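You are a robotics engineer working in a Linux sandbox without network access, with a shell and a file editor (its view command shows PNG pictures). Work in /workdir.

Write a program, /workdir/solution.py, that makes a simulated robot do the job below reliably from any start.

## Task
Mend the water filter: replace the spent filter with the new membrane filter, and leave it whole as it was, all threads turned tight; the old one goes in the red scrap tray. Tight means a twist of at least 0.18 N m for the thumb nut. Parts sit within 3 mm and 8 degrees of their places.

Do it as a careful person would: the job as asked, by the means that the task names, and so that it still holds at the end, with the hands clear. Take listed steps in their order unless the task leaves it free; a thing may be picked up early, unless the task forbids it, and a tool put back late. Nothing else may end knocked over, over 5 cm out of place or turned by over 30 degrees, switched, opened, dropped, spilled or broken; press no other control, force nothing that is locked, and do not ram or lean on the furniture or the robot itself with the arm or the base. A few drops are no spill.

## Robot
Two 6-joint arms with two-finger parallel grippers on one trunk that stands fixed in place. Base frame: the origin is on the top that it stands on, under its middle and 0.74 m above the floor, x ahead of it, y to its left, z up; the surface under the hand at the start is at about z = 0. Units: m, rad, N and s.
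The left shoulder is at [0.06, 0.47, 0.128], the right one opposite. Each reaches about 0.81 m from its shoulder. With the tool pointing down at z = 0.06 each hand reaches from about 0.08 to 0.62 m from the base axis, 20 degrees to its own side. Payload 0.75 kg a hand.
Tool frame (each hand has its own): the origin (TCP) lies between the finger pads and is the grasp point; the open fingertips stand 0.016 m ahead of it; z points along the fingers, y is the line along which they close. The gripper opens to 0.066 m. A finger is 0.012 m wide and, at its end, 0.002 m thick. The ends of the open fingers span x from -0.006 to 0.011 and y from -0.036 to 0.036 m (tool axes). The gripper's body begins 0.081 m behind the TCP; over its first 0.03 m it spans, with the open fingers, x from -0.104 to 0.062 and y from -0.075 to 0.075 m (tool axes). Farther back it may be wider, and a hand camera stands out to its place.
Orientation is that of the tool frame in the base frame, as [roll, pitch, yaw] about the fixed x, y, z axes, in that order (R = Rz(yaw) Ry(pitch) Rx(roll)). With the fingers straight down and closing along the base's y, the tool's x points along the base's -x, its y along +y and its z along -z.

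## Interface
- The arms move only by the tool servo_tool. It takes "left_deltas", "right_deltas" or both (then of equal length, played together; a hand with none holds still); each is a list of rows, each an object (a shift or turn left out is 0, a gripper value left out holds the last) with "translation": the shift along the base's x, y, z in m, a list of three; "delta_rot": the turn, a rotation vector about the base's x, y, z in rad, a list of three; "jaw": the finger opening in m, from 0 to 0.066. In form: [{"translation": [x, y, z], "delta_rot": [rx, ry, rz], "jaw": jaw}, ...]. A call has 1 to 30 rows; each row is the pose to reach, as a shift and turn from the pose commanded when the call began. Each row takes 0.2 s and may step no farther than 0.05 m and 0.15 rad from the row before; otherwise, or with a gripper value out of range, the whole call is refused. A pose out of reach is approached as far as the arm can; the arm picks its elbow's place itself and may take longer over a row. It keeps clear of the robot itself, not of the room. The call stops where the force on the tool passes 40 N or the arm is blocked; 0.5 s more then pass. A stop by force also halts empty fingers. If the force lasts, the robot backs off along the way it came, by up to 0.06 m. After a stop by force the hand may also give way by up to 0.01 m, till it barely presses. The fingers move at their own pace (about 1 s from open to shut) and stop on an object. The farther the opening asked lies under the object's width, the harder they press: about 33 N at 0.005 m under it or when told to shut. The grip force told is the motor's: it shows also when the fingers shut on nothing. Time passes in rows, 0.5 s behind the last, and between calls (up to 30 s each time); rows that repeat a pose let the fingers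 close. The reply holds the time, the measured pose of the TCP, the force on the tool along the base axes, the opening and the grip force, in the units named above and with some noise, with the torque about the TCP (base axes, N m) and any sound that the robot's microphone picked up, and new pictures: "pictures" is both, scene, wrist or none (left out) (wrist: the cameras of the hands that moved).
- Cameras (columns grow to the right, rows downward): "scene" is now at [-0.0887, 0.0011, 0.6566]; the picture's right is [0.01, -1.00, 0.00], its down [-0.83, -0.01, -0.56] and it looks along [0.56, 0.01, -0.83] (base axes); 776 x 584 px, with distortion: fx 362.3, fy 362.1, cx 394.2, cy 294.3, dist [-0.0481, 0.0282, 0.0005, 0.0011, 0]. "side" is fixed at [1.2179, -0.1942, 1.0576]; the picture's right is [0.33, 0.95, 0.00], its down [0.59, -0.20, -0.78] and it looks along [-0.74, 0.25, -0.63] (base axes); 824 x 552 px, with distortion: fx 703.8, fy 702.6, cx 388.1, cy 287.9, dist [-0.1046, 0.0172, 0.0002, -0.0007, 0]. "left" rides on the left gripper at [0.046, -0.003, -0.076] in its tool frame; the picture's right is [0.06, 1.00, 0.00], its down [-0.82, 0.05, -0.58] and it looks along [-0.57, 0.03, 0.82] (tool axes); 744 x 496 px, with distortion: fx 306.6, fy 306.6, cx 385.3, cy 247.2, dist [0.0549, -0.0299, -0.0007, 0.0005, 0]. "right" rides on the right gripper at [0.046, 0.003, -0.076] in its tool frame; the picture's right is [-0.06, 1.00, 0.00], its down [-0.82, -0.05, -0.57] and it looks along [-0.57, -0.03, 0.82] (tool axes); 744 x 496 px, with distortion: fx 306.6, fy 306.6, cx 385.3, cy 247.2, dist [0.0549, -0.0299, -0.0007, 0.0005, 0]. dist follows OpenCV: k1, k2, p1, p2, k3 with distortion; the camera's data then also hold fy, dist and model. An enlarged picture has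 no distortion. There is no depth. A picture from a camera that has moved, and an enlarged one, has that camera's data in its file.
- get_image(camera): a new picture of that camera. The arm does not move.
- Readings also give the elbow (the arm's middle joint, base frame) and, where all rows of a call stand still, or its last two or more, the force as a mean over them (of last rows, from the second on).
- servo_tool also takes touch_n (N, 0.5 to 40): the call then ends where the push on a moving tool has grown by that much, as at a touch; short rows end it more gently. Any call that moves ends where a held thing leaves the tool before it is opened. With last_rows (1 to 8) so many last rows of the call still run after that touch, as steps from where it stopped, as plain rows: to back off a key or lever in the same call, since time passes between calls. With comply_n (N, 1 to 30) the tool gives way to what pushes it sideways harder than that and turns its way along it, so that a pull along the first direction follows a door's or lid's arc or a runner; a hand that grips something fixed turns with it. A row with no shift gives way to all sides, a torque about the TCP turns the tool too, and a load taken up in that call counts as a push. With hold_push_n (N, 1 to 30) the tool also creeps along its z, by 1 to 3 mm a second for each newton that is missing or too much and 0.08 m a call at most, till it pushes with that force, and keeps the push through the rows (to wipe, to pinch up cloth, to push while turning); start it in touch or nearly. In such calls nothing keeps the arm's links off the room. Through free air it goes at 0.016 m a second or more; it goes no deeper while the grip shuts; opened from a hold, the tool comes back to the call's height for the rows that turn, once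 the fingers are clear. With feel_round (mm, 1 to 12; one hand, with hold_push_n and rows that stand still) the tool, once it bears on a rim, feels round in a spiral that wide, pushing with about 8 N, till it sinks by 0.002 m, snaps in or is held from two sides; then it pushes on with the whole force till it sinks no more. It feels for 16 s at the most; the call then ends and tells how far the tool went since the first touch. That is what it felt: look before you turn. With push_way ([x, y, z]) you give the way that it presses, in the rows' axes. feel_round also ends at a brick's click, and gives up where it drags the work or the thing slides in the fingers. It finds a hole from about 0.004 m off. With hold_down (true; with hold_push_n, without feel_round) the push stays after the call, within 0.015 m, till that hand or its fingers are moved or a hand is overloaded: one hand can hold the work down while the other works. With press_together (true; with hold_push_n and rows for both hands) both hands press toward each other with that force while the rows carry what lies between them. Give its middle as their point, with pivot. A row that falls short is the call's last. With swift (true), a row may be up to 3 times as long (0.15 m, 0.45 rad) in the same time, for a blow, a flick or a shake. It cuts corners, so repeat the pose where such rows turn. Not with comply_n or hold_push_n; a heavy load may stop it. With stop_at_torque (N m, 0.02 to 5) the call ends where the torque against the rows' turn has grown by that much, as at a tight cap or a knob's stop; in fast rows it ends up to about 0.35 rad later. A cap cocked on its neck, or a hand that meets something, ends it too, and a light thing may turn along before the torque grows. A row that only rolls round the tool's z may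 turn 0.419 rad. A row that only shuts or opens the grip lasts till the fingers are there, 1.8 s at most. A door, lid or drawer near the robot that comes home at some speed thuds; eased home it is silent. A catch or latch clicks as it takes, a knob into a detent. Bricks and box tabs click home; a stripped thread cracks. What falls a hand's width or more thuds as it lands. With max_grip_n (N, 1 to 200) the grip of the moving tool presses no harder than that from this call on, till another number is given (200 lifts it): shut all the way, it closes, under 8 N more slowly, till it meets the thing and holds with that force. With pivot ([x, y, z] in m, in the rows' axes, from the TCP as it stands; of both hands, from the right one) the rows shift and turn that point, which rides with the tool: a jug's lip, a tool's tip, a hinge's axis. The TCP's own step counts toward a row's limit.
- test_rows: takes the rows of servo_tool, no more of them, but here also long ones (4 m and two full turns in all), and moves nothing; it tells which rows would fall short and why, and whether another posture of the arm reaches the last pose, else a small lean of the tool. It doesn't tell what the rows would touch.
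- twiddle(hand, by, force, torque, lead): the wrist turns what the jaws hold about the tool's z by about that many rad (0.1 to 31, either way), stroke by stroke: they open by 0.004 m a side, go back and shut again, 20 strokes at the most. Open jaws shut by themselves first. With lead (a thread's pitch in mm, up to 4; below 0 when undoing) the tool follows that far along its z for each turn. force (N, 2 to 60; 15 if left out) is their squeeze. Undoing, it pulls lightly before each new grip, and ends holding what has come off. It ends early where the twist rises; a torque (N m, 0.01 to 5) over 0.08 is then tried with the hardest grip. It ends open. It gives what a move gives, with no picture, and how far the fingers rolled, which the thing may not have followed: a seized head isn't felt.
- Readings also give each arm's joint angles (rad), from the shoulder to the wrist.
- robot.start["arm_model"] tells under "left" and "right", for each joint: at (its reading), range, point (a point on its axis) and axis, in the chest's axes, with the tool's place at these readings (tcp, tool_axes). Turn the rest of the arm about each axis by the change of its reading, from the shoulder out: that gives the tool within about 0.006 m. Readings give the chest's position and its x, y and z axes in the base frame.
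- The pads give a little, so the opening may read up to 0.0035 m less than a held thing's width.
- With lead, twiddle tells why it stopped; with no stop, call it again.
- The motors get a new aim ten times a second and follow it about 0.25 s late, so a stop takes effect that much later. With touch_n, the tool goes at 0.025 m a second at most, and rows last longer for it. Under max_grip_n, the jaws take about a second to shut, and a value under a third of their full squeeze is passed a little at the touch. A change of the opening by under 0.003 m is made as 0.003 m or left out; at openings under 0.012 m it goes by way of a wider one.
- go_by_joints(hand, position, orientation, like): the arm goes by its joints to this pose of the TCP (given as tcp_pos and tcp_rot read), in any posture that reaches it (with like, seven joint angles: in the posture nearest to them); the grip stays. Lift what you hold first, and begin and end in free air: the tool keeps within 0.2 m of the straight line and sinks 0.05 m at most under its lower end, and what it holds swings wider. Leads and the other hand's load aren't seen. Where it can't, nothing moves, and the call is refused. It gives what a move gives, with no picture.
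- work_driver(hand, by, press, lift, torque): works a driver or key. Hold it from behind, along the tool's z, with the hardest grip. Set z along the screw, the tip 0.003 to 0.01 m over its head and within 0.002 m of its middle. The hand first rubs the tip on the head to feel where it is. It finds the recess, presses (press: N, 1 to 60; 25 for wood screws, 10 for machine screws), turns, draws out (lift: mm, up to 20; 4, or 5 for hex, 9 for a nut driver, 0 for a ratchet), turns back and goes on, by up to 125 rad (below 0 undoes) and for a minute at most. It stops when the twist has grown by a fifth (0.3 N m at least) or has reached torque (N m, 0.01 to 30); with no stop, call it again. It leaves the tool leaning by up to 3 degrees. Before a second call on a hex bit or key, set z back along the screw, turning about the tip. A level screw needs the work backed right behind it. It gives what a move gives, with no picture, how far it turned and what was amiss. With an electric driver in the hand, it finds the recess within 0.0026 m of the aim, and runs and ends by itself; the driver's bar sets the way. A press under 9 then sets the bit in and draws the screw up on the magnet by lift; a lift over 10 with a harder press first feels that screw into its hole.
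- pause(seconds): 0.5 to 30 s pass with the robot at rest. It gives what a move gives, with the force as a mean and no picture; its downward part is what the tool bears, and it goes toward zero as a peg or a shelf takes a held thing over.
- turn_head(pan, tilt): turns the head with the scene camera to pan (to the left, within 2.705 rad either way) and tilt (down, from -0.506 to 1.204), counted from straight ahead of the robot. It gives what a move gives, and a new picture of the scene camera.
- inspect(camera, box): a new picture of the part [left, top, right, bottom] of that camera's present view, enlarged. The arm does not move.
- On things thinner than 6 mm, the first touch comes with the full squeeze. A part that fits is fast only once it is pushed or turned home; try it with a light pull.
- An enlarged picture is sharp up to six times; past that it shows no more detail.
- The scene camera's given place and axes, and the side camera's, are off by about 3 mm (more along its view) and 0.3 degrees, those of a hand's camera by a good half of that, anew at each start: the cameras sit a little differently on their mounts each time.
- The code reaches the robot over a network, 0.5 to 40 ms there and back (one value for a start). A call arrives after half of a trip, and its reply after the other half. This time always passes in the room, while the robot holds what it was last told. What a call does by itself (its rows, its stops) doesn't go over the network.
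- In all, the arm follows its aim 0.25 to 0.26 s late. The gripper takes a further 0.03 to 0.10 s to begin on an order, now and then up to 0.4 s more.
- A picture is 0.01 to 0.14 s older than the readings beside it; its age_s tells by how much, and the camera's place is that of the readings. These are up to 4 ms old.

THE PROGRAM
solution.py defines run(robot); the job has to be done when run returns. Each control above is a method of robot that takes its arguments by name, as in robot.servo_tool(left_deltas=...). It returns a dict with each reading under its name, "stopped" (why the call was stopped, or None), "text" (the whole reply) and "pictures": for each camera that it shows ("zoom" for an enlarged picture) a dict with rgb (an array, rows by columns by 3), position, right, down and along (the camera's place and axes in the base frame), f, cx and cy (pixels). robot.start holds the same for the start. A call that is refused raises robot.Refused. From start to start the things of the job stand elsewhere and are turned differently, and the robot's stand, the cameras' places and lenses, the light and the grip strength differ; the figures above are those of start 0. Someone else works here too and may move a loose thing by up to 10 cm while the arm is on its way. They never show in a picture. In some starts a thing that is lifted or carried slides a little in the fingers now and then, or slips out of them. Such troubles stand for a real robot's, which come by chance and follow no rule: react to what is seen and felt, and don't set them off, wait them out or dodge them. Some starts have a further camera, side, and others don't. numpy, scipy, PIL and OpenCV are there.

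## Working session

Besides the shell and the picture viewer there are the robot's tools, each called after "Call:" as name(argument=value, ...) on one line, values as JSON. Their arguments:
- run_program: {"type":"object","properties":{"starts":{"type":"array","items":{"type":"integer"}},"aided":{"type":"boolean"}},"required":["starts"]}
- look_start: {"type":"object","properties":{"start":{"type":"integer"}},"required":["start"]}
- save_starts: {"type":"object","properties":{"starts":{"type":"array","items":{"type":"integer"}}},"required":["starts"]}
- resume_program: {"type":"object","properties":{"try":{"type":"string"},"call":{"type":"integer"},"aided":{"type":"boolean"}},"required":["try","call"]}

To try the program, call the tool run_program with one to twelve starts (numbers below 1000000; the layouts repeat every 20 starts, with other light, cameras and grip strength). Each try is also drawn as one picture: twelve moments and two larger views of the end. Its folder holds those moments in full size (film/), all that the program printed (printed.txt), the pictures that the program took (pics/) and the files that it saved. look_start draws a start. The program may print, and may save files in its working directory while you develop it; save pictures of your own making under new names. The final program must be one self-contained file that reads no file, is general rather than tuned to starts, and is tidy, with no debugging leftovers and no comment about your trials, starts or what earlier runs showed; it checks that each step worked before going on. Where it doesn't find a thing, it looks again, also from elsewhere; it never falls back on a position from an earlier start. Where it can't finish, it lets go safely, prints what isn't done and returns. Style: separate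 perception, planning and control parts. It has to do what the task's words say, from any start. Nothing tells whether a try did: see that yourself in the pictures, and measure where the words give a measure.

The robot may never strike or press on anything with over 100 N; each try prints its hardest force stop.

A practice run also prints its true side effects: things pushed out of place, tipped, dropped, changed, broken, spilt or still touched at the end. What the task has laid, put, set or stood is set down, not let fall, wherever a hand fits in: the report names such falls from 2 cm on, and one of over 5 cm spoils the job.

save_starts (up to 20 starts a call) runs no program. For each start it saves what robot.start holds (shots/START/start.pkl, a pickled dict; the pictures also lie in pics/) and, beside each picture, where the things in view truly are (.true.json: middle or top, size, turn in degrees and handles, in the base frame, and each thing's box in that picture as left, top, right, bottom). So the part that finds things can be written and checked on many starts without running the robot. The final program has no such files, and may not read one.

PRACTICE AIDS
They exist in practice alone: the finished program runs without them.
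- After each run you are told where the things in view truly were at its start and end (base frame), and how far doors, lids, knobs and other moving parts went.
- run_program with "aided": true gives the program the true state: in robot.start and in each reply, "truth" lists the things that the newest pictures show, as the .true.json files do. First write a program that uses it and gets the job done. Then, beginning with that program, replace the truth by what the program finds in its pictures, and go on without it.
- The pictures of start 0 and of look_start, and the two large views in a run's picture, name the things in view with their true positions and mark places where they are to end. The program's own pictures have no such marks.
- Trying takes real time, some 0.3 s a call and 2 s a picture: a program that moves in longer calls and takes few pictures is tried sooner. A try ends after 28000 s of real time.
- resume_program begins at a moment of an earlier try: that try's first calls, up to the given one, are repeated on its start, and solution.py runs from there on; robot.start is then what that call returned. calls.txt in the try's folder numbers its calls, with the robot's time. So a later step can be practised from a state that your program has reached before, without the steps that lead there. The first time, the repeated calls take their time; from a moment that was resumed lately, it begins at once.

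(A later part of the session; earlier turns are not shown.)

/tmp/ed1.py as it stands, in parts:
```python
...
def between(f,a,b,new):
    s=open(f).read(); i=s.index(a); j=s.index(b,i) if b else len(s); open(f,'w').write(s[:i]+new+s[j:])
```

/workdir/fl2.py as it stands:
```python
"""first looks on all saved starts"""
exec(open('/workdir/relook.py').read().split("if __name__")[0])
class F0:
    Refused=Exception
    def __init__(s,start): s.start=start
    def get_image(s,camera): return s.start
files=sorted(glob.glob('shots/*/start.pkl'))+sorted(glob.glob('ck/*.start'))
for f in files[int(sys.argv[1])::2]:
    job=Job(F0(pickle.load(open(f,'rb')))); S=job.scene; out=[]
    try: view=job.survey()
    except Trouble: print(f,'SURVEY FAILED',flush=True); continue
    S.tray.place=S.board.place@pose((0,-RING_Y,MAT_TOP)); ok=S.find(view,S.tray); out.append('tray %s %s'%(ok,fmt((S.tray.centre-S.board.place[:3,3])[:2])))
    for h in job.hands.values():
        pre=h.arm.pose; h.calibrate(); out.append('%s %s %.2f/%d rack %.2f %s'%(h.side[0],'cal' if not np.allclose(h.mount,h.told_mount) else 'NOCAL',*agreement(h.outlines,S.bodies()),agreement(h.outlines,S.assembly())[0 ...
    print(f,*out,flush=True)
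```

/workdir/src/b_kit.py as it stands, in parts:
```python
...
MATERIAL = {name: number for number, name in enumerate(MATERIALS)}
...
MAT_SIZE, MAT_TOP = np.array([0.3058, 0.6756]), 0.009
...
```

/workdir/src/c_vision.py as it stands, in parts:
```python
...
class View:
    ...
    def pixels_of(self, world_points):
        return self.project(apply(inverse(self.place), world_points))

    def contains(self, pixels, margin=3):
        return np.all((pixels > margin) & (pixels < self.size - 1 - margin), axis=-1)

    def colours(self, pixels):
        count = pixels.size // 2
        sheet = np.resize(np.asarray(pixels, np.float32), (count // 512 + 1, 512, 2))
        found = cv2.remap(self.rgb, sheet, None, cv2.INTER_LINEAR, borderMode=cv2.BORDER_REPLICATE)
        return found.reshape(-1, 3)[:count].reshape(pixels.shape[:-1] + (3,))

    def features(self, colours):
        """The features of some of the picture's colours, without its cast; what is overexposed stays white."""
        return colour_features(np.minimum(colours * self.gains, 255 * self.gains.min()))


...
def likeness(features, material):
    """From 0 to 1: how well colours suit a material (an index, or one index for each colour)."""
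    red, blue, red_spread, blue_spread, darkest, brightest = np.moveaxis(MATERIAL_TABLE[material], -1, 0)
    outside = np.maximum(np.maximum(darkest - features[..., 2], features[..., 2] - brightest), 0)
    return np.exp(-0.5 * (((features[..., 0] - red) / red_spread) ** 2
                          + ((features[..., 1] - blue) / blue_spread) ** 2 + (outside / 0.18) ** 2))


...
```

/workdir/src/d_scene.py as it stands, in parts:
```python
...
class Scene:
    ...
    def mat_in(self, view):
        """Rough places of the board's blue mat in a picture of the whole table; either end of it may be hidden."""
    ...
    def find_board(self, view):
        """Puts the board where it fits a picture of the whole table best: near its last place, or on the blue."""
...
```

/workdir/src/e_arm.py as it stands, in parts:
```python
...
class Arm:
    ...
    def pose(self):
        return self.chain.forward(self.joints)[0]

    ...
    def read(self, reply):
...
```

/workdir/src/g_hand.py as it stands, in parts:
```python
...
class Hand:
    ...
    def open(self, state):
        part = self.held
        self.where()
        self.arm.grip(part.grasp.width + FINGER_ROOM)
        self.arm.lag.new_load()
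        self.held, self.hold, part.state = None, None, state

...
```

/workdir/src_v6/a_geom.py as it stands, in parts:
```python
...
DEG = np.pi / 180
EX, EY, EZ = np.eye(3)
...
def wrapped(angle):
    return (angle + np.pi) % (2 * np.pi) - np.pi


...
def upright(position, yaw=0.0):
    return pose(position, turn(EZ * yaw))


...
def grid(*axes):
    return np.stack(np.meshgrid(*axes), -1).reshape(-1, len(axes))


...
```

View /workdir/v/a.png

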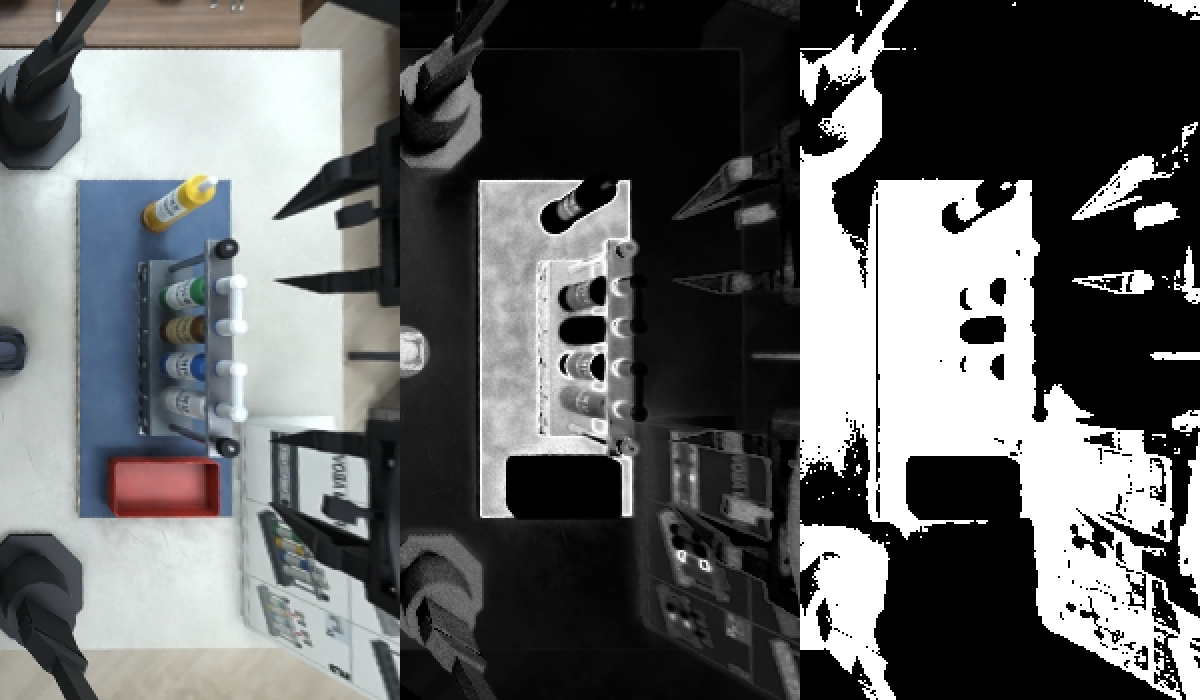

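```bash
cd /workdir && cat src/b_kit.py && cat src/h_job.py
```

```text
# ======================================================================================
# The kit and the fingers: what they look like. The rack's frame has its y along the row
# of filters and z = 0 on the table; a part's frame is at the middle of its underside
# ======================================================================================

# name: redness, blueness, their spreads, least and greatest brightness (see colour_features)
MATERIALS = {
    "unknown": (0.0, 0.0, 9.0, 9.0, 0.0, 9.0),
    "hidden": (0.0, 0.0, 9.0, 9.0, 0.0, 9.0),
    "table": (0.04, -0.10, 0.09, 0.14, 4.7, 5.6),
    "mat": (-0.23, 0.25, 0.12, 0.12, 4.0, 5.25),
    "base": (-0.10, 0.05, 0.08, 0.08, 4.1, 5.2),
    "steel": (0.0, 0.03, 0.09, 0.09, 4.2, 5.6),
    "screw": (0.0, 0.0, 0.10, 0.11, 3.8, 5.6),
    "black": (0.0, 0.02, 0.14, 0.14, 2.5, 4.3),
    "white": (0.0, -0.01, 0.07, 0.08, 5.1, 5.6),
    "seal": (-0.6, 0.5, 0.35, 0.25, 4.5, 5.5),
    "blue": (-0.6, 0.5, 0.35, 0.25, 4.4, 5.5),
    "green": (-0.75, -0.45, 0.35, 0.2, 4.1, 5.3),
    "brown": (0.45, -0.55, 0.18, 0.3, 3.9, 5.2),
    "stained": (0.09, -0.07, 0.09, 0.10, 4.4, 5.5),
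    "yellow": (0.13, -0.95, 0.12, 0.42, 4.7, 5.6),
    "cork": (0.35, -0.45, 0.16, 0.22, 4.3, 5.4),
    "red": (1.05, -0.05, 0.35, 0.18, 4.3, 5.5),
}
MATERIAL = {name: number for number, name in enumerate(MATERIALS)}
MATERIAL_TABLE = np.array(list(MATERIALS.values()), np.float32)
# The redness and blueness of the table and of the mat in plain light, and the least brightness of each
PLAIN_COLOURS = (((0.013, -0.063), 4.85), ((-0.173, 0.178), 4.2))
SPENT, FRESH = "brown", "yellow"
FITTED_COLOURS = ("white", "blue", SPENT, "green")

MAT_SIZE, MAT_TOP = np.array([0.3058, 0.6756]), 0.009
RING_Y, RING_RADIUS, RING_TOP = -0.2602, 0.030, 0.0227
PITCH, STUD_Y, STUD_TOP, BASE_TOP = 0.063, 0.150, 0.176, 0.0422
FOOT_Z, FILTER_RADIUS, FILTER_SHOULDER, FILTER_HEIGHT, NIPPLE_RADIUS = 0.023, 0.024, 0.125, 0.149, 0.008
LABEL_HEIGHTS, LABEL_HALF_ANGLE = (0.040, 0.100), 79 * DEG
BAR_Z, BAR_SIZE = 0.1482, (0.0371, 0.3355, 0.009)
NUT_Z, NUT_RADIUS, NUT_HEIGHT, THREAD_Z, THREAD_LEAD = 0.1572, 0.0147, 0.017, 0.165, 0.00125
LINK_Z, PIPE_Z, PIPE_RADIUS = 0.158, 0.0256, 0.0075
TRAY_SIZE, TRAY_FLOOR = (0.1996, 0.104, 0.035), 0.004
SLOT_YS = PITCH * np.array([1.5, 0.5, -0.5, -1.5])


def board_solids():
    return [block(*MAT_SIZE + 0.08, -0.01, 0, "table", traced=False),
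            block(*MAT_SIZE + 0.004, 0, MAT_TOP - 0.0002, "table", traced=False),
            block(*MAT_SIZE, MAT_TOP - 0.0002, MAT_TOP, "mat"),
            Round([(RING_RADIUS, MAT_TOP), (RING_RADIUS, RING_TOP)], "cork", pose((0, RING_Y, 0)))]


def mast_foot_solids():
    return [Round([(0.062, 0), (0.062, 0.04)], "hidden", pose((0.02, 0, 0)), False)]


def rack_solids():
    solids = [block(0.0913, 0.3438, MAT_TOP, 0.0110, "hidden", traced=False),
              block(0.0913, 0.3438, 0.0110, 0.0112, "steel"),
              block(0.083, 0.335, 0.0112, BASE_TOP, "base", traced=False)]
    return solids + [Round([(0.007, BASE_TOP), (0.007, BAR_Z)], "steel", pose((0, y, 0))) for y in (-STUD_Y, STUD_Y)]


def stud_solids():
    length = STUD_TOP - BAR_Z
    return [Round([(0.004, 0), (0.004, length - MM), (0.003, length)], "screw")]


def filter_solids(colour):
    radius, top, nipple = FILTER_RADIUS, FILTER_SHOULDER, NIPPLE_RADIUS
    return [Round([(radius - 0.0042, 0), (radius, 0.0042), (radius, BASE_TOP - FOOT_Z), (radius, top - 0.0042),
                   (radius - 0.0042, top)], colour, label=LABEL_HEIGHTS),
            Round([(nipple, top), (nipple, FILTER_HEIGHT - 0.0027), (nipple - 0.0015, FILTER_HEIGHT)],
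                  "stained" if colour == SPENT else "white")]


def bar_solids():
    top = BAR_SIZE[2]
    holes = [(y, 0.0092) for y in SLOT_YS] + [(-STUD_Y, 0.0052), (STUD_Y, 0.0052)]
    return [block(*BAR_SIZE[:2], 0, top, "steel")] + [
        Round([(radius, top), (radius, top + 0.0001)], "unknown", pose((0, y, 0))) for y, radius in holes]


def nut_solids():
    return [Round([(0.0070, 0), (0.0070, 0.003)], "black", traced=False),
            Round([(0.0135, 0.003), (NUT_RADIUS, 0.0055), (NUT_RADIUS, 0.0160), (0.0139, NUT_HEIGHT)], "black")]


def link_solids():
    solids = [Round([(PIPE_RADIUS, -PITCH / 2), (PIPE_RADIUS, PITCH / 2)], "white",
                    pose((0, 0, PIPE_Z), turn(EX * np.pi / 2)))]
    for y in (-PITCH / 2, PITCH / 2):
        solids.append(Round([(0.0125, 0.0046), (0.0125, 0.031), (0.0097, 0.034)], "white", pose((0, y, 0))))
        solids.append(Round([(0.01245, 0), (0.01245, 0.0046)], "seal", pose((0, y, 0))))
    return solids


def tray_solids():
    length, width, height = TRAY_SIZE
    return [Hull([(sx * (length / 2 - a - taper), sy * (width / 2 - b - taper), z) for sx in (-1, 1) for sy in (-1, 1)
                  for a, b in ((0.006, 0), (0, 0.006)) for z, taper in ((0, 0.002), (height, 0))], "red")]


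BLADE = np.array([(8.7, 0.2, 16.7), (-1.4, -0.1, 15.95), (-22.3, 5.65, -42.2), (15.6, 17.7, -19.9)]) * MM


def on_both_fingers(corners, opening, material, traced=False):
    return [Hull((corners + (0, opening / 2, 0)) * (1, side, 1), material, traced) for side in (-1, 1)]


def finger_solids(opening, traced=False):
    """The fingers as the hand's camera sees them, in the tool's frame; only the blades have a known outline."""
    back = np.array([(8, 3, 9), (-1, 2, 10), (19, 7, -27), (19, 60, -27), (24, 7, -81), (24, 60, -81),
                     (-24, 7, -42), (-30, 7, -81), (-30, 60, -81)]) * MM
    return (on_both_fingers(BLADE, opening, "black" if traced else "hidden", traced)
            + on_both_fingers(back[2:] if traced else back, opening, "hidden"))


def finger_bulk(opening):
    """The room that the fingers need."""
    corners = np.vstack([BLADE, grid([-0.030, 0.024], [0, 0.042], [-0.081]), grid([-0.003, 0.010], [0.003], [0.016])])
    return on_both_fingers(corners, opening, "hidden")


def gripper_solids():
    """The gripper's body and its camera, in the tool's frame."""
    return [block(0.166, 0.150, -0.20, -0.081, "hidden", (-0.021, 0), False),
            block(0.055, 0.050, -0.10, -0.064, "hidden", (0.055, 0), False)]


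# ======================================================================================
# The job. Each step can be begun again from wherever a trouble has left it
# ======================================================================================

# Forces in newtons, twists in newton metres
UNDO_PULL, THREAD_PUSH = 3.0, 2.5
LINK_PUSH = (4, 6, 8, 10, 12, 14, 17, 20, 24)
BEARING_TWIST, ENOUGH_TWIST, AMPLE_TWIST = 0.12, 0.24, 0.32
ATTEMPTS = 6


class Job:
    def __init__(self, robot):
        self.scene = Scene()
        self.head = Camera(robot, "scene")
        self.hands = {side: Hand(robot, side, self.scene) for side in SIDES}
        self.bar_room = []

    def steps(self):
        return [("look the kit over", self.prepare, ()),
                ("pull the right pipe link off", self.pull_link, ("right",)),
                ("pull the left pipe link off", self.pull_link, ("left",)),
                ("unscrew the left thumb nut", self.unscrew_nut, ("left",)),
                ("unscrew the right thumb nut", self.unscrew_nut, ("right",)),
                ("lift the clamp bar off", self.lift_bar, ()),
                ("put the spent filter in the scrap tray", self.scrap_filter, ()),
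                ("put the new filter in", self.fit_filter, ()),
                ("turn its label to the front", self.align_label, ()),
                ("put the clamp bar back", self.fit_bar, ()),
                ("put the right thumb nut on", self.fit_nut, ("right",)),
                ("screw the right thumb nut tight", self.screw_nut, ("right",)),
                ("put the left thumb nut on", self.fit_nut, ("left",)),
                ("screw the left thumb nut tight", self.screw_nut, ("left",)),
                ("push the left pipe link on", self.fit_link, ("left",)),
                ("push the right pipe link on", self.fit_link, ("right",)),
                ("clear the hands", self.clear_hands, ())]

    def perform(self, text, step, arguments):
        """Does a step, with a fresh look at everything after each trouble. Tells whether it worked."""
        for attempt in range(ATTEMPTS):
            try:
                if attempt:
                    self.recover(empty_handed=attempt % 2 == 0)
                step(*arguments)
                return True
            except Trouble as trouble:
                print(f"While trying to {text}: {trouble}.")
        return False

    # ---- Keeping track of things ----

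    def close_up(self, part):
        """An enlarged picture from the head of all round a part's last place, down to the table."""
        view, points = self.head.picture(), apply(part.place, part.points)
        self.scene.register(view)
        low, high = (points.min(0) - 0.12) * (1, 1, 0), points.max(0) + (0.12, 0.12, 0)
        pixels = view.pixels_of(grid(*np.c_[low, high]))
        first = np.clip(pixels.min(0), 0, view.size - 100)
        box = np.r_[first, np.clip(pixels.max(0), first + 100, view.size)].astype(int).tolist()
        enlarged = self.head.enlarged(box)
        enlarged.place = view.place
        return enlarged

    def sight_rack(self, hand, height, *parts):
        """Has a hand look along the rack from its own end, from this much higher than it needs to be."""
        rack, sign = self.scene.rack.place, hand.arm.sign
        point = apply(rack, (0, sign * (STUD_Y + 0.07), STUD_TOP + height))
        return hand.look_at(point, [yaw_of(rack) - sign * np.pi / 2], *parts)

    def survey(self):
        """Finds the rack from the head, and gives that picture."""
        view = self.head.picture()
        if not self.scene.survey(view):
            raise Trouble("the rack is not seen")
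        return view

    def prepare(self):
        scene = self.scene
        try:
            view = self.survey()
        except Trouble:
            for hand in self.hands.values():
                hand.arm.move(hand.home, TRAVEL_SPEED)
            view = self.survey()
        for part, y in ((scene.tray, -RING_Y), (scene.fresh, RING_Y)):
            part.place = scene.board.place @ pose((0, y, MAT_TOP))
        scene.find(view, scene.tray)
        for hand in self.hands.values():
            hand.calibrate()
            hand.arm.anchor()
        for hand in self.hands.values():
            seen = self.sight_rack(hand, 0.05)
            hand.rest()
            hand.look()
            if not seen:
                raise Trouble(f"the {hand.side} hand does not see the rack")
        self.search(scene.tray)
        self.search(scene.fresh)
        planner = self.hands["right"].planner
        grip = planner.grip(scene.bar, [scene.bar.place], np.pi / 2)
        if grip is None:
            raise Trouble("the clamp bar is out of reach")
        self.bar_room = [scene.bar.stand_in(planner.parking(scene.bar, grip))]

    def recover(self, empty_handed):
        """Gets the hands free and finds everything anew; what they hold may be put down, to be taken afresh."""
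        scene = self.scene
        for hand in self.hands.values():
            hand.back_off()
        self.clear_hands()
        self.survey()
        for part in scene.parts:
            if part.state == LOST:
                self.search(part)
        for hand in self.hands.values():
            if hand.held and empty_handed:
                self.park(hand)

    def views(self, part):
        """Pictures of a part's last place from the head and from the hands, and then of the whole table."""
        point = part.centre
        yield self.close_up(part)
        for hand in self.hands_near(point):
            for heading in (0, -hand.arm.sign * np.pi / 2, hand.arm.sign * np.pi / 2):
                try:
                    self.use(hand.side).look_at(np.r_[point[:2], max(point[2], 0.16)], [heading])
                except Trouble:
                    continue
                yield hand.view
        self.clear_hands()
        view = self.head.picture()
        self.scene.register(view)
        yield view

    def search(self, part):
        """Finds a part that has gone from its place."""
        for view in self.views(part):
            if self.scene.find(view, part):
                if part is self.scene.fresh:
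                    self.scene.label_votes[:] = 0
                    self.scene.read_label(view)
                return
        raise Trouble(f"the {part.name} is nowhere to be seen")

    # ---- Handling parts ----

    def use(self, side):
        """The hand of this side, with the other one out of its way."""
        self.hands["left" if side == "right" else "right"].rest()
        return self.hands[side]

    def hands_near(self, point):
        return sorted(self.hands.values(), key=lambda hand: -hand.arm.sign * point[1])

    def clear_hands(self):
        for hand in self.hands.values():
            hand.rest()

    def fetch(self, hand, part, heading, *places):
        """Has the hand take a part and lift it clear, with a grip that also serves at these places."""
        if hand.held is not part:
            grip = lambda: hand.planner.grip(part, [part.place, *places], heading)
            if part.state == LOOSE and (not part.stands or grip() is None):
                self.move_aside(part)
            self.use(hand.side).take(part, grip())

    def move_aside(self, part):
        """Takes a part that is awkwardly placed with any hand and grip, and stands it where it is handy."""
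        for hand in self.hands_near(part.centre):
            grip = hand.planner.grip(part, [part.place], hand.planner.outward_heading(part.centre), awkward=True)
            if grip is not None and hand.held is None:
                self.use(hand.side).take(part, grip)
                return self.park(hand)
        if part is not self.scene.bar:
            raise Trouble(f"neither hand has a grip on the {part.name}")
        self.drag_bar()

    def drag_bar(self):
        """Drags the bar out of a place where there is no room to grip it."""
        bar, hands = self.scene.bar, self.hands_near(self.scene.bar.centre)
        shift = next(hands[0].planner.slides(bar), None)
        for hand in hands * (shift is not None):
            hook = hand.planner.hook(bar, shift)
            if hook is not None:
                self.use(hand.side).drag(bar, hook, shift)
                hand.rest()
                return self.search(bar)
        raise Trouble("the clamp bar can be neither gripped nor dragged")

    def park(self, hand):
        scene, part = self.scene, hand.held
        taken = [scene.spent.stand_in(scene.tray.place)] + self.bar_room * (part is not scene.bar)
        place = hand.planner.parking(part, inverse(hand.hold), taken)
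        hand.set_down(lambda: place)

    def insert(self, hand, part, place, heading, forces, look):
        """Takes a part to its seat, place(), which look() helps to find, and presses it home."""
        if part.state == FITTED:
            hand.surround(part, hand.planner.grip(part, [part.place], heading))
            hand.close_on(part)
        else:
            if hand.held is part and hand.swung:
                self.park(hand)
            self.fetch(hand, part, heading, place())
            hand.feel_in(place, look)
        hand.push_home(place(), forces)

    def release(self, hand, height):
        """Lets go of a part in its seat, and sees that it sits there."""
        part = hand.held
        hand.leave(height, FITTED)
        hand.confirm(part)

    # ---- The thumb nuts ----

    def on_stud(self, side, height):
        height = np.clip(height, NUT_Z, THREAD_Z)
        return upright((*self.scene.studs[side].place[:2, 3], height), yaw_of(self.scene.nuts[side].place))

    def over_stud(self, side, height):
        """The tool's pose on the stud's axis, with the pads at a nut that is this high; the roll stays."""
        place = (*self.scene.studs[side].place[:2, 3], height + self.scene.nuts[side].grasp.height)
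        return pose(place, pointing_down(heading_of(self.hands[side].arm.pose))) @ pose(-EZ * PAD[2])

    def reach_nut(self, side):
        hand, nut = self.hands[side], self.scene.nuts[side]
        hand.surround(nut, pose(EZ * nut.grasp.height, pointing_down(-yaw_of(nut.place))) @ pose(-EZ * PAD[2]))

    def regrip_nut(self, side, winding):
        """Turns the open fingers round the nut to where a stroke begins, centres them and shuts them."""
        hand, nut = self.hands[side], self.scene.nuts[side]
        goal = lambda: self.over_stud(side, max(nut.place[2, 3], NUT_Z))
        hand.arm.settle(goal(), EZ * PAD[2], tolerance(3.0, 2.0, 3.0, 20))
        hand.arm.wind(winding, dwell=2)
        hand.steer(goal, EZ * PAD[2], tolerance(1.0, 1.5, 1.5, 20), lambda: hand.look(nut))
        hand.close_on(nut)

    def unscrew_nut(self, side):
        hand, nut = self.use(side), self.scene.nuts[side]
        if nut.state == FITTED:
            self.reach_nut(side)
            for _ in range(16):
                self.regrip_nut(side, ROLL_RANGE)
                before = hand.height()
                hand.arm.wind(-ROLL_RANGE, UNDO_PULL * EZ)
                if hand.press(before + 0.007, [5]):
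                    break
                hand.open(FITTED)
                nut.place = self.on_stud(side, before + THREAD_LEAD * ROLL_RANGE / np.pi)
            else:
                raise Trouble(f"the {nut.name} does not come off")
            hand.arm.move(self.over_stud(side, STUD_TOP + 0.025))
            hand.look()
        if hand.held:
            self.park(hand)

    def fit_nut(self, side):
        hand, nut = self.use(side), self.scene.nuts[side]
        if nut.state != FITTED:
            self.insert(hand, nut, lambda: self.on_stud(side, THREAD_Z), 0.0, TOUCH, hand.look)
            self.release(hand, THREAD_Z)

    def run_down(self, hand):
        """Turns the held nut clockwise, bit by bit, till the wrist's range ends or the nut bears on
        something. Tells whether it does."""
        arm = hand.arm
        push = THREAD_PUSH if hand.height() > THREAD_Z - THREAD_LEAD else 1.0
        steps = 5 if hand.height() > NUT_Z + 2 * THREAD_LEAD else 20
        for winding in np.linspace(-ROLL_RANGE, ROLL_RANGE, steps + 1)[1:]:
            arm.wind(winding, -push * EZ, dwell=1)
            hand.check()
            if arm.twist() > BEARING_TWIST:
                return True
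        return False

    def tighten(self, hand):
        """Twists the held nut harder and harder, till the twist is ample. Tells the greatest twist that
        it bore for two steps running."""
        arm, twist, borne = hand.arm, 0.0, 0.0
        for winding in arm.winding + np.arange(1, 17) * 0.03:
            arm.wind(winding, dwell=2)
            hand.check()
            twist, borne = arm.twist(), max(borne, min(twist, arm.twist()))
            if borne > AMPLE_TWIST:
                break
        return borne

    def screw_nut(self, side):
        hand, nut = self.use(side), self.scene.nuts[side]
        self.reach_nut(side)
        bears = False
        for _ in range(16):
            self.regrip_nut(side, -ROLL_RANGE)
            before = hand.height()
            twist = self.tighten(hand) if bears else 0.0
            bears = twist > BEARING_TWIST or self.run_down(hand)
            turns = (hand.arm.winding + ROLL_RANGE) / (2 * np.pi)
            hand.open(FITTED)
            nut.place = self.on_stud(side, before - THREAD_LEAD * turns)
            if twist > ENOUGH_TWIST:
                break
        else:
            raise Trouble(f"the {nut.name} does not get tight")
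        hand.retreat()
        hand.look(nut)
        hand.confirm(nut)
        if nut.place[2, 3] > NUT_Z + 0.002:
            raise Trouble(f"the {nut.name} is jammed above the bar")
        print(f"The {nut.name} is tight: {twist:.2f} N m.")

    # ---- The links, the bar and the filters ----

    def pull_link(self, side):
        hand, link = self.use(side), self.scene.links[side]
        if link.state != LOOSE:
            self.fetch(hand, link, -hand.arm.sign * np.pi / 2)
            self.park(hand)

    def lift_bar(self):
        hand, bar = self.use("right"), self.scene.bar
        if bar.state != LOOSE:
            self.fetch(hand, bar, np.pi / 2)
            self.park(hand)

    def scrap_filter(self):
        hand, spent, tray = self.use("left"), self.scene.spent, self.scene.tray
        if spent.state != LOOSE or not self.scene.in_tray(spent):
            self.fetch(hand, spent, -np.pi / 3)
            yaw = yaw_of(hand.where())
            hand.set_down(lambda: upright(tray.place[:3, 3] + EZ * TRAY_FLOOR, yaw), tray)
            hand.confirm(spent)

    def study_label(self, hand, aside):
        """Looks at an edge of the new filter's label from close by and from this far aside of the label's middle.
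        Tells whether that shows which way it faces."""
        fresh = self.scene.fresh
        for edges in ((1, -1), (-1, 1)):
            hand.look_at(apply(fresh.place, EZ * FILTER_HEIGHT), yaw_of(fresh.place) + np.array(edges) * aside, fresh)
            hand.confirm(fresh)
            if self.scene.read_label(hand.view) < 3 * DEG:
                return True
        return False

    def fit_filter(self):
        hand, fresh = self.use("right"), self.scene.fresh
        if fresh.state == LOOSE:
            if not fresh.stands:
                self.move_aside(fresh)
            self.study_label(self.use("right"), LABEL_HALF_ANGLE)
        self.insert(hand, fresh, lambda: self.scene.seat_of(fresh), 0.0, NUDGE, hand.look)
        self.release(hand, FOOT_Z)

    def align_label(self):
        """The filter may have turned in the fingers on its way; if so, it is turned in its seat."""
        scene, hand, fresh = self.scene, self.use("right"), self.scene.fresh
        for _ in range(3):
            if fresh.state != FITTED:
                self.fit_filter()
            scene.label_votes[:] = 0
            seat = scene.seat_of(fresh)
            if not self.study_label(hand, 55 * DEG) or abs(wrapped(yaw_of(fresh.place) - yaw_of(seat))) < 3.5 * DEG:
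                return
            hand.surround(fresh, hand.planner.grip(fresh, [fresh.place, seat], 0.0))
            hand.close_on(fresh)
            hand.bring(upright(hand.where()[:3, 3], yaw_of(seat)), free=False)
            self.release(hand, FOOT_Z)

    def watch_bar(self):
        """The bar hides the rack from the hand that holds it, so the other hand sights it against the stud."""
        holder, watcher, bar = self.hands["right"], self.hands["left"], self.scene.bar
        holder.look()
        seen = self.sight_rack(watcher, 0, bar)
        if seen and watcher.sees(bar):
            holder.hold = inverse(holder.arm.pose) @ bar.place
        return seen

    def fit_bar(self):
        hand, studs = self.use("right"), self.scene.studs
        place = lambda: across(studs["left"].place[:3, 3], studs["right"].place[:3, 3], BAR_Z)
        self.insert(hand, self.scene.bar, place, np.pi / 2, NUDGE, self.watch_bar)
        self.release(hand, BAR_Z)

    def fit_link(self, side):
        hand, link, filters = self.use(side), self.scene.links[side], self.scene.in_slots()
        pair = filters[:2] if side == "left" else filters[2:]
        place = lambda: across(*(apply(part.place, EZ * FILTER_HEIGHT) for part in pair), LINK_Z)
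        if link.state != FITTED or not hand.snapped:
            self.insert(hand, link, place, -hand.arm.sign * np.pi / 2, LINK_PUSH, lambda: hand.look(*pair))
            if not hand.snapped and hand.press(hand.height() + 0.004, PULL[:1]):
                raise Trouble(f"the {link.name} is not fast")
            self.release(hand, LINK_Z)

    def give_up(self):
        """Puts down what the hands hold, and draws them back."""
        for hand in self.hands.values():
            for action in (hand.back_off, lambda: hand.held and self.park(hand), hand.rest):
                try:
                    action()
                except Trouble as trouble:
                    print(f"While letting go: {trouble}.")
```

```bash
cd /workdir/src && export OMP_NUM_THREADS=1 && cat > /tmp/e2.py <<'E'
exec(open('/tmp/ed1.py').read())
between('d_scene.py','    def mat_in(self, view):','    def find_board(self, view):','''    def mat_in(self, view):
        """Rough places of the board's blue mat in a picture of the whole table; either end of it may be hidden."""
        cells = grid(np.arange(0.0, 0.8, 0.004), np.arange(-0.7, 0.7, 0.004), [MAT_TOP]).reshape(350, 200, 3)
        pixels = view.pixels_of(cells)
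        blueness = likeness(view.features(view.colours(pixels)), MATERIAL["mat"]) * view.contains(pixels)
        places = []
        for least in (0.5, 0.25, 0.1):
            blue = cv2.morphologyEx((blueness > least).astype(np.uint8), cv2.MORPH_OPEN, np.ones((4, 4)))
            count, labels, sizes, _ = cv2.connectedComponentsWithStats(cv2.dilate(blue, np.ones((5, 5))))
            if count > 1:
                patch = cells[(labels == 1 + np.argmax(sizes[1:, -1])) & (blue > 0)]
                (x, y), sides, angle = cv2.minAreaRect(patch[:, :2].astype(np.float32))
                middle = upright((x, y, 0), wrapped(4 * angle * DEG) / 4)
                places += [middle @ pose(EY * end * (MAT_SIZE[1] - max(sides)) / 2) for end in (0, 1, -1)]
        return places

''')
E
cat /tmp/ed1.py; python3 /tmp/e2.py; grep -n "def find_board" d_scene.py; cd .. && ./build.sh dev 99 && (timeout 560 python3 fl2.py 0 > v/fl2_0.txt 2>&1 & timeout 560 python3 fl2.py 1 > v/fl2_1.txt 2>&1; wait); cat v/fl2_0.txt v/fl2_1.txt | wc -l; grep -c FAILED v/fl2_?.txt; grep "NOCAL\|False" v/fl2_?.txt; head -5 v/fl2_0.txt
```

```text
import re
def sub(f,a,b,n=1):
    s=open(f).read(); assert s.count(a)>=1,(f,a); assert n!=1 or s.count(a)==1,(f,a,s.count(a)); open(f,'w').write(s.replace(a,b))
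def between(f,a,b,new):
    s=open(f).read(); i=s.index(a); j=s.index(b,i) if b else len(s); open(f,'w').write(s[:i]+new+s[j:])
193:    def find_board(self, view):
136
v/fl2_0.txt:0
v/fl2_1.txt:0
shots/0/start.pkl tray True [-0.3 267.3] l cal 0.90/764 rack 0.88 [1.0 1.2 2.6] r cal 0.80/656 rack 0.81 [0.4 3.7 -0.9]
shots/10/start.pkl tray True [0.6 267.0] l cal 0.81/740 rack 0.81 [-4.0 3.1 1.5] r cal 0.83/684 rack 0.86 [1.7 -1.2 1.7]
shots/12/start.pkl tray True [-0.2 267.3] l cal 0.89/725 rack 0.90 [0.4 1.2 -2.3] r cal 0.76/634 rack 0.76 [-0.3 -1.0 0.6]
shots/14/start.pkl tray True [-1.1 267.4] l cal 0.80/629 rack 0.78 [2.0 0.6 -4.7] r cal 0.76/637 rack 0.78 [3.3 0.1 0.9]
shots/16/start.pkl tray True [-0.9 267.2] l cal 0.90/721 rack 0.88 [0.2 2.1 -1.4] r cal 0.86/803 rack 0.83 [-0.3 -2.6 -0.0]
```

```bash
cd /workdir && cat src/g_hand.py && cat src/i_run.py && cat build.sh
```

```text
# ======================================================================================
# Control: a hand that sees. It looks, takes, carries, lines up, inserts and lets go
# ======================================================================================

def tolerance(aside, height, tilt, spin):
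    return np.array([aside * MM, aside * MM, height * MM, tilt * DEG, tilt * DEG, spin * DEG])


ROUGH, FINE = tolerance(2.0, 2.5, 1.5, 2.0), tolerance(0.8, 1.3, 1.0, 1.0)
GAP = 0.004
# Forces that are tried one after the other, in newtons
TOUCH, NUDGE, PULL = (3, 4.5), (3, 5, 8), (3, 5, 8, 12, 16)


class Hand:
    def __init__(self, robot, side, scene):
        self.side, self.scene = side, scene
        self.arm = Arm(robot, side, scene.arms)
        self.planner = Planner(scene, self.arm)
        self.camera = Camera(robot, side)
        self.mount = self.told_mount = inverse(self.arm.told(self.arm.joints)) @ self.camera.first_place
        self.held, self.hold, self.first_hold = None, None, None
        self.view, self.fingers, self.outlines = None, None, []
        self.home = pose((0.24, 0.37 * self.arm.sign, 0.30), pointing_down(0))

    def calibrate(self):
        """Finds how the camera sits on the hand from its picture of the open fingers."""
        view = self.camera.picture()
        view.place = self.told_mount.copy()
        fingers = Body("fingers", finger_solids(self.arm.width, traced=True))
        freedom = Freedom([view], view.place, [2 * MM, 2 * MM, 3 * MM] + [0.2 * DEG] * 3)
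        if agreement(fit([(view, [fingers])], [freedom], (16, 8, 4, 2)), [fingers])[0] > 0.5:
            self.mount = view.place
        self.locate(view)

    def look(self, *parts):
        """Takes a picture, and corrects the hand's place, the held part's and these parts' by it.
        Tells whether the surroundings were seen as expected."""
        return self.locate(self.camera.picture(), parts)

    def locate(self, view, parts=()):
        scene, chain = self.scene, self.arm.chain
        self.view, self.fingers = view, Body("fingers", finger_solids(self.arm.width))
        self.ride(self.arm.pose)
        bodies = scene.bodies() + scene.screens(self.arm) + [self.fingers]
        free = lambda: [self.freedom_of(part, part in parts) for part in scene.parts
                        if part.state == LOOSE or part is self.held or part in parts or part is scene.bar]
        riders = [self.fingers] + [self.held] * (self.held is not None)
        found = Sighting(scene, view, bodies, riders, chain.doubt(self.arm.joints), free).search()
        if found:
            if found.surprising:
                chain.distrust()
            chain.learn(self.arm.joints, self.fingers.place, found.cover)
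            self.outlines, scene.rack_doubt = found.outlines, 0.5 * MM
        else:
            wanted = [self.freedom_of(part, True) for part in scene.parts if part is self.held or part in parts]
            self.outlines = fit([(view, bodies)], wanted, (24, 12, 6, 3)) if wanted else []
        self.update_hold(bodies)
        return found is not None

    def update_hold(self, bodies):
        """Notes where the held part was seen; if it was not, searches for how far it has slid and swung."""
        part = self.held
        if part and not self.sees(part):
            pads, expected = self.fingers.place @ pose(PAD), self.fingers.place @ self.hold
            best = (0.5, expected)
            for swing in sorted(np.arange(-48, 50, 8) * DEG, key=abs):
                part.place = pads @ pose(rotation=turn(EY * swing)) @ inverse(pads) @ expected
                sweep(self.view, bodies, Freedom([part], pads, [2 * MM, 0, 6 * MM, 0, 4 * DEG, 0]), 40, [part])
                outlines = fit([(self.view, bodies)], [self.freedom_of(part, True)], (6, 3), [part])
                share, count = agreement(outlines, [part])
                if count >= 25 and share - 0.1 * (swing != 0) > best[0]:
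                    best = (share, part.place)
                if best[0] > 0.7:
                    break
            part.place = best[1]
        self.hold = part and inverse(self.fingers.place) @ part.place

    def ride(self, tool):
        """Puts all that moves with the hand where it is at this pose of the tool."""
        self.fingers.place, self.view.place = tool, tool @ self.mount
        if self.held:
            self.held.place = tool @ self.hold

    def freedom_of(self, part, wanted):
        if part is self.held:
            tool = self.fingers.place
            return Freedom([part], tool @ pose(PAD), [1.0 * MM, 0.5 * MM, 1.0 * MM, 1 * DEG, 2 * DEG, 1 * DEG])
        if part.state == HELD:
            return Freedom([part], part.place, [1.5 * MM, 0.3 * MM, 0.3 * MM, 0.1 * DEG, 0.3 * DEG, 0.3 * DEG])
        if part.state == LOOSE:
            doubt = 4 * MM if wanted else 0.5 * MM
            return level_freedom([part], part.centre, doubt, 0 if part.round and part.stands else 12 * doubt)
        if part in self.scene.in_slots():
            return Freedom([part], part.place, [0.5 * MM, 0.5 * MM, 0, 0.2 * DEG, 0.2 * DEG, 0])
        climb = 0.5 * MM * wanted
        return Freedom([part], part.place, [0.5 * MM, 0.5 * MM, climb, 0, 0, 0 if part.round else 0.2 * DEG])

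    def sees(self, part):
        share, count = agreement(self.outlines, [part])
        return share > 0.35 and count >= 12

    def confirm(self, part):
        """Makes sure that the last picture, or else a new one, shows a part in its place."""
        if not self.sees(part):
            self.look(part)
        if not self.sees(part):
            part.state = LOST
            raise Trouble(f"the {part.name} is not seen in its place")

    def where(self):
        """The place of the held part."""
        self.held.place = self.arm.pose @ self.hold
        return self.held.place

    def height(self):
        return self.where()[2, 3]

    def load(self, jaw=None):
        return self.planner.load(max(self.arm.width, jaw or 0), self.held, self.hold)

    def go(self, goal, jaw=None):
        """Travels to a pose of the tool, clear of everything."""
        self.arm.follow(self.planner.route(goal, self.load(jaw)), jaw)
        self.check()

    def rest(self):
        if norm((self.home - self.arm.pose)[:3, 3]) > 0.03:
            self.go(self.home)

    def look_at(self, point, headings, *parts):
        viewpoint = self.planner.viewpoint(point, headings, self.load())
        if norm(difference(viewpoint, self.arm.pose) * np.repeat([1, 0.1], 3)) > 0.012:
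            self.go(viewpoint)
        return self.look(*parts)

    @property
    def snapped(self):
        """Whether the part that the hand last lifted has since been heard to snap home."""
        return "snap" in self.arm.heard

    @property
    def holds(self):
        """Whether the fingers' opening suits the held part."""
        return abs(self.arm.width - self.held.grasp.width + 0.003) < 0.006

    @property
    def swung(self):
        """Whether the held part has turned so far in the fingers that it had better be taken afresh."""
        return norm(difference(self.hold, self.first_hold)[3:]) > 6 * DEG

    def check(self):
        """Makes sure that the held part is still between the fingers."""
        part = self.held
        if part and not self.holds:
            self.open(LOST)
            raise Trouble(f"the {part.name} is not in the fingers")

    def steer(self, goal, point, within, look):
        """Looks and corrects till a point of the tool is where goal() has it; goal() uses the last look()."""
        for _ in range(4):
            look()
            miss = np.abs(self.arm.miss(goal(), point, within)[0]).max()
            if miss > 8:
                self.arm.move(goal())
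            else:
                self.arm.settle(goal(), point, within)
                self.check()
                if miss < 5:
                    return

    def surround(self, part, grip, shut=False):
        """Brings the open fingers down on both sides of a part, or the shut ones down on it."""
        if grip is None:
            raise Trouble(f"the {self.side} hand has no grip on the {part.name}")
        goal = lambda height: drawn_back(part.place @ grip, height)
        above = 0.011 + np.max((apply(part.place, part.points) - apply(goal(0), PAD)) @ (goal(1) - goal(0))[:3, 3])
        self.go(goal(max(HOVER, above)), 0 if shut else part.grasp.width + FINGER_ROOM)
        self.look(part)
        self.confirm(part)
        self.arm.move(goal(above), 0.08)
        self.steer(lambda: goal(above), PAD, ROUGH, lambda: self.look(part))
        self.confirm(part)
        self.arm.move(goal(0))
        self.arm.settle(goal(0), PAD, FINE)

    def close_on(self, part):
        self.arm.grip(0)
        self.arm.lag.new_load()
        hold = inverse(self.arm.pose) @ part.place
        self.held, self.hold = part, shifted(hold, -EY * apply(hold, EZ * part.grasp.height)[1])
        self.first_hold, part.state = self.hold, HELD
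        self.check()

    def take(self, part, grip):
        self.surround(part, grip)
        self.close_on(part)
        self.draw_out()

    def drag(self, bar, hook, shift):
        """Slides the bar, with the shut fingertips pressed lightly into one of its holes; they have play there."""
        self.surround(bar, hook, shut=True)
        hooked = raised(bar.place @ hook, -0.008)
        self.arm.move(hooked, 0.02, free=False)
        bar.place, bar.state = shifted(bar.place, shift), LOST
        self.arm.move(shifted(hooked, shift + 0.008 * unit(shift)), 0.03, free=False)
        self.retreat()

    def open(self, state):
        part = self.held
        self.where()
        self.arm.grip(part.grasp.width + FINGER_ROOM)
        self.arm.lag.new_load()
        self.held, self.hold, part.state = None, None, state

    def retreat(self):
        goal = self.planner.way_out(self.held is not None)
        if goal is not None:
            self.arm.move(goal, 0.08)

    def carry(self, place):
        self.go(place @ inverse(self.hold))

    def bring(self, place, speed=0.05, free=True):
        """Moves the held part straight to a place."""
        self.arm.move(place @ inverse(self.hold), speed, free=free)
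        self.check()

    def line_up(self, place, within, look):
        """Brings the held part to where place() has it."""
        self.steer(lambda: place() @ inverse(self.hold), self.hold[:3, 3], within, look)

    def press(self, level, forces, stall=0.2 * MM):
        """Pushes or pulls the held part towards a height, with the next force each time that it moves by
        less than 'stall' for each newton. Tells whether it got there or snapped home."""
        way = np.sign(level - self.height())
        for force in forces:
            for _ in range(10):
                before = self.height()
                self.arm.push(way * force * EZ)
                self.check()
                moved = way * (self.height() - before)
                if way * (self.held.level(way) - level) > 0 or (way < 0 and self.snapped):
                    return True
                if moved < stall * force:
                    break
        return False

    def draw_out(self):
        """Lifts the held part straight out of its seat, or off the top that it stands on."""
        part, start = self.held, self.where()
        self.scene.rack_doubt = 2 * MM
        stages = 3 if self.scene.engaged(part) else 1
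        for rise in np.linspace(0, lift_of(part), stages + 1)[1:]:
            self.bring(raised(start, rise), 0.03 if stages > 1 else 0.05, free=False)
            level = start[2, 3] + rise - 0.006
            if self.height() < level and not self.press(level, PULL):
                raise Trouble(f"the {part.name} is stuck")
        self.arm.heard = ""
        self.look()

    def set_down(self, place, *parts):
        """Sets the held part on a flat top, at place(), lets go, and sees where it stands."""
        self.carry(raised(place(), HOVER))
        self.look(*parts)
        for other in parts:
            self.confirm(other)
        self.bring(raised(place(), GAP))
        self.line_up(lambda: raised(place(), GAP), ROUGH, self.look)
        self.press(place()[2, 3] - 0.008, TOUCH)
        self.leave(place()[2, 3], LOOSE)

    def leave(self, height, state):
        """Lets go of a part that stands at this height, draws back and looks at it."""
        part = self.held
        self.open(state)
        part.place = upright((*part.place[:2, 3], height), yaw_of(part.place))
        self.retreat()
        self.look(part)

    def feel_in(self, place, look):
        """Lines the held part up over its seat, place(), and dabs it down till it begins to enter."""
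        part, entry = self.held, self.held.entry
        over = lambda gap: raised(place(), entry.height + gap - place()[2, 3])
        spin = entry.play / 2 / entry.span / DEG if entry.span else 1.5
        within = tolerance(entry.play / 2 / MM, 1.5, 0.5 if part is self.scene.bar else 0.8, spin)
        groping = Groping(entry)
        self.carry(over(0.025))
        if not look() and not look():
            raise Trouble("the rack is not seen in its place")
        for attempt in range(14):
            step = groping.next_step()
            goal = lambda: self.arm.before_push(nudged(over(0), step), GAP)
            self.bring(goal(), free=attempt == 0)
            self.line_up(goal, within, look)
            self.scene.rack_doubt = 1 * MM
            sank = self.press(entry.height - 0.004, TOUCH, stall=0.05 * MM)
            tried = difference(self.where(), place())
            if sank:
                self.look()
                if self.scene.engaged(part):
                    return
            if self.swung:
                raise Trouble(f"the {part.name} has swung in the fingers")
            groping.missed(tried)
        raise Trouble(f"the {part.name} does not go in")

    def push_home(self, place, forces):
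        """Lowers a part that has begun to enter to the height of its seat, and presses it on."""
        home = place[2, 3]
        seat = upright((*self.where()[:2, 3], home), yaw_of(self.where()))
        while self.height() > home + 0.006 and not self.snapped:
            level = self.height() - 0.004
            self.bring(raised(seat, max(level - home - 0.005, 0.002)), free=False)
            if self.height() > level and not self.press(level, NUDGE):
                break
        self.press(home - 0.004, forces)
        self.look()
        if self.height() > home + 0.002:
            part = self.held
            self.draw_out()
            raise Trouble(f"the {part.name} does not go home")

    def back_off(self):
        """Gets free after a trouble: leaves a part that is in its seat there, and rises into free air."""
        if self.held:
            self.arm.grip(0)
            self.where()
            if not self.holds or self.scene.engaged(self.held):
                self.open(FITTED if self.holds else LOST)
        if self.arm.pose[2, 3] < self.home[2, 3] - HOVER:
            self.retreat()
        if not self.arm.anchored:
            self.arm.anchor()


def run(robot):
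    job = Job(robot)
    steps = job.steps()
    for number, step in enumerate(steps):
        if not job.perform(*step):
            job.give_up()
            print("Not done: " + "; ".join(text for text, _, _ in steps[number:]) + ".")
            return
    print("The water filter is mended.")
#!/bin/bash
# build.sh dev [until] | final
cd /workdir/src; cat a_geom.py b_kit.py c_vision.py d_scene.py e_arm.py f_plan.py g_hand.py h_job.py > ../solution.py
if [ "$1" = dev ]; then cat z_dev.py $3 >> ../solution.py; printf "def run(robot): dev_run(robot,${2:-99})\n" >> ../solution.py; else cat i_run.py >> ../solution.py; fi
python3 -m py_compile ../solution.py
```

```bash
cd /workdir && export OMP_NUM_THREADS=1 && cat mock.py && (timeout 500 python3 mock.py 0 > v/m0.txt 2>&1 & timeout 500 python3 mock.py 17 > v/m1.txt 2>&1; wait); tail -8 v/m0.txt v/m1.txt | cut -c1-200
```

```text
"""A kinematic stand-in robot: catches crashes and planning failures before a real run. No hand pictures."""
import pickle, sys, os, json, numpy as np, shutil
from scipy.spatial.transform import Rotation as Rot
G={'__name__':'sol'}; exec(compile(open('/workdir/solution.py').read(),'solution.py','exec'),G); globals().update({k:v for k,v in G.items() if not k.startswith('__')})
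class Mock:
    class Refused(Exception): pass
    def __init__(s,start):
        s.start=pickle.load(open(f'/workdir/shots/{start}/start.pkl','rb'))
        s.K={h:Chain(s.start['arm_model'][h],pose(s.start['chest position']),g) for h,g in SIDES.items()}
        s.q={h:s.K[h].zero.copy() for h in s.K}; s.aim={h:s.q[h].copy() for h in s.K}; s.w={h:.066 for h in s.K}; s.t=0; s.M={}; s.nutz={h:NUT_Z for h in s.K}; s.on={h:True for h in s.K}; s.pics=0
        for h in s.K: s.M[h]=inverse(s.fk(h,s.q[h]))@View(s.start['pictures'][h],1).told
    def fk(s,h,q): return s.K[h].forward(q)[0]
    def reply(s,**k):
        r=dict(stopped=None,text='',clock=s.t,pictures={})
        for h in s.K:
            T=s.fk(h,s.q[h]); q=np.zeros(7); q[JOINTS]=s.q[h]
            r.update({h+'_tcp_pos':list(T[:3,3]),h+'_tcp_rot':list(Rot.from_matrix(T[:3,:3]).as_euler('xyz')),h+'_force':[0,0,0],h+'_torque':[0,0,0],h+'_grip_width':s.w[h],h+'_gripper_force':0.,h+'_joint angles':list(q)})
        r['heard']=getattr(s,'snd',None); s.snd=None
        r.update(k); return r
    def step(s,h,aim):
        s.aim[h]=aim; free=aim-Lag.SAG*s.K[h].forward(aim)[1][2,:6]; old=s.q[h]
        q=np.clip(old,free-Lag.FRICTION,free+Lag.FRICTION)
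        J=G['JOB']; H=J.hands[h]; S=J.scene; stop=None
        if H.held:
            P=s.fk(h,q)@H.hold; part=H.held; near=norm((P-S.seat_of(part))[:2,3])<0.02
            lo,hi=(part.seat[2,3] if near else MAT_TOP+TRAY_FLOOR*(norm((P-S.tray.place)[:2,3])<.05)),9
            if part in S.nuts.values() and near:
                if not s.on[h] and P[2,3]<THREAD_Z and S.fresh.state=='fitted': s.on[h]=True; s.nutz[h]=THREAD_Z
                if s.on[h]:
                    d=s.K[h].sign*(q[5]-old[5])*THREAD_LEAD/2/np.pi
                    if s.nutz[h]+d<NUT_Z-1e-9 and d<0: q[5]=old[5]+(q[5]-old[5])*(NUT_Z-s.nutz[h])/d; stop='torque'; d=NUT_Z-s.nutz[h]
                    s.nutz[h]+=d; lo=hi=s.nutz[h]
                    if lo>THREAD_Z+.0002: s.on[h]=False; hi=9; s.nutz[h]=0
            z=np.clip(P[2,3],lo,hi)
            if part.grasp.pipe and near and P[2,3]<lo-.01 and not H.snapped: s.snd='snap'
            if z!=P[2,3]:
                q=q.copy()
                if abs((s.fk(h,old)@H.hold)[2,3]-z)<3e-4: q[:5]=old[:5]; P=s.fk(h,q)@H.hold
                q[1]+=(z-P[2,3])/s.K[h].forward(q)[1][2,1]
        s.q[h]=q; s.minel=min(getattr(s,'minel',9),q[2]); return stop
    def servo_tool(s,**kw):
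        stop=None
        for h in s.K:
            rows=kw.get(h+'_deltas')
            if not rows: continue
            assert len(rows)<=30
            T0=s.fk(h,s.aim[h]); P=T0
            for row in rows:
                T=nudged(T0,np.r_[row.get('translation',[0,0,0]),row.get('delta_rot',[0,0,0])])
                v=turn_vector(P[:3,:3].T@T[:3,:3]); assert norm((T-P)[:3,3])<=.05 and norm(v)<=(.419 if norm(v[:2])<.003 else .15),v
                st=s.step(h,s.K[h].solve(T,s.aim[h])); P=T; s.t+=.2
                if 'jaw' in row:
                    s.t+=.8; s.w[h]=row['jaw']
                    if row['jaw']<.005:
                        J=G['JOB']; c=[p for p in J.scene.parts if p.grasp and p.state!='lost' and norm(apply(p.place,EZ*p.grasp.height)-apply(s.fk(h,s.q[h]),PAD))<.014]
                        s.w[h]=(J.hands[h].held or c[0]).grasp.width-.002
                if st and 'stop_at_torque' in kw: stop=st; s.aim[h]=s.q[h]; break
        s.t+=.5
        return s.reply(stopped=stop)
    def pic(s,camera):
        p=dict(s.start['pictures'][camera]); s.pics+=1
        if camera in s.K:
            T=s.fk(camera,s.q[camera])@s.M[camera]; p.update(position=T[:3,3],right=T[:3,0],down=T[:3,1],along=T[:3,2])
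        return p
    def get_image(s,camera): return dict(stopped=None,text='',pictures={camera:s.pic(camera)})
    def inspect(s,camera,box): return dict(stopped=None,text='',pictures={'zoom':s.pic(camera)})
    def go_by_joints(s,hand,position,orientation,like=None):
        s.step(hand,s.K[hand].solve(pose(position,Rot.from_euler('xyz',orientation).as_matrix()),s.q[hand])); return s.reply()
    def turn_head(s,**kw): return dict(s.reply(),pictures={'scene':s.pic('scene')})
    def pause(s,**kw): return s.reply()
def locate(h,view,parts=()):
    h.view,h.fingers=view,Body('fingers',finger_solids(h.arm.width)); h.ride(h.arm.pose); return True
Hand.locate=locate; Hand.sees=lambda h,p:True
class NoPng:
    def __getattr__(s,k): return (lambda *a:(0,None)) if k=='imencode' else getattr(cv2,k)
G['cv2']=NoPng()
for n in sys.argv[1:]:
    d='/tmp/mock_start%d'%(900000+int(n) if int(n)<1000 else int(n)); shutil.rmtree(d,ignore_errors=True); os.makedirs(d); os.chdir(d)
    m=Mock(int(n)%20); G['run'](m); G['install']=lambda:None; print(n,'pictures',m.pics,'min elbow %.2f'%m.minel,'leans',[l.split()[-1] for l in open('trace.txt') if ' go ' in l and int(l.split()[-1])>3],flush=True)
os.system('rm -f /workdir/ck/9000*')tail: option used in invalid context -- 8
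```

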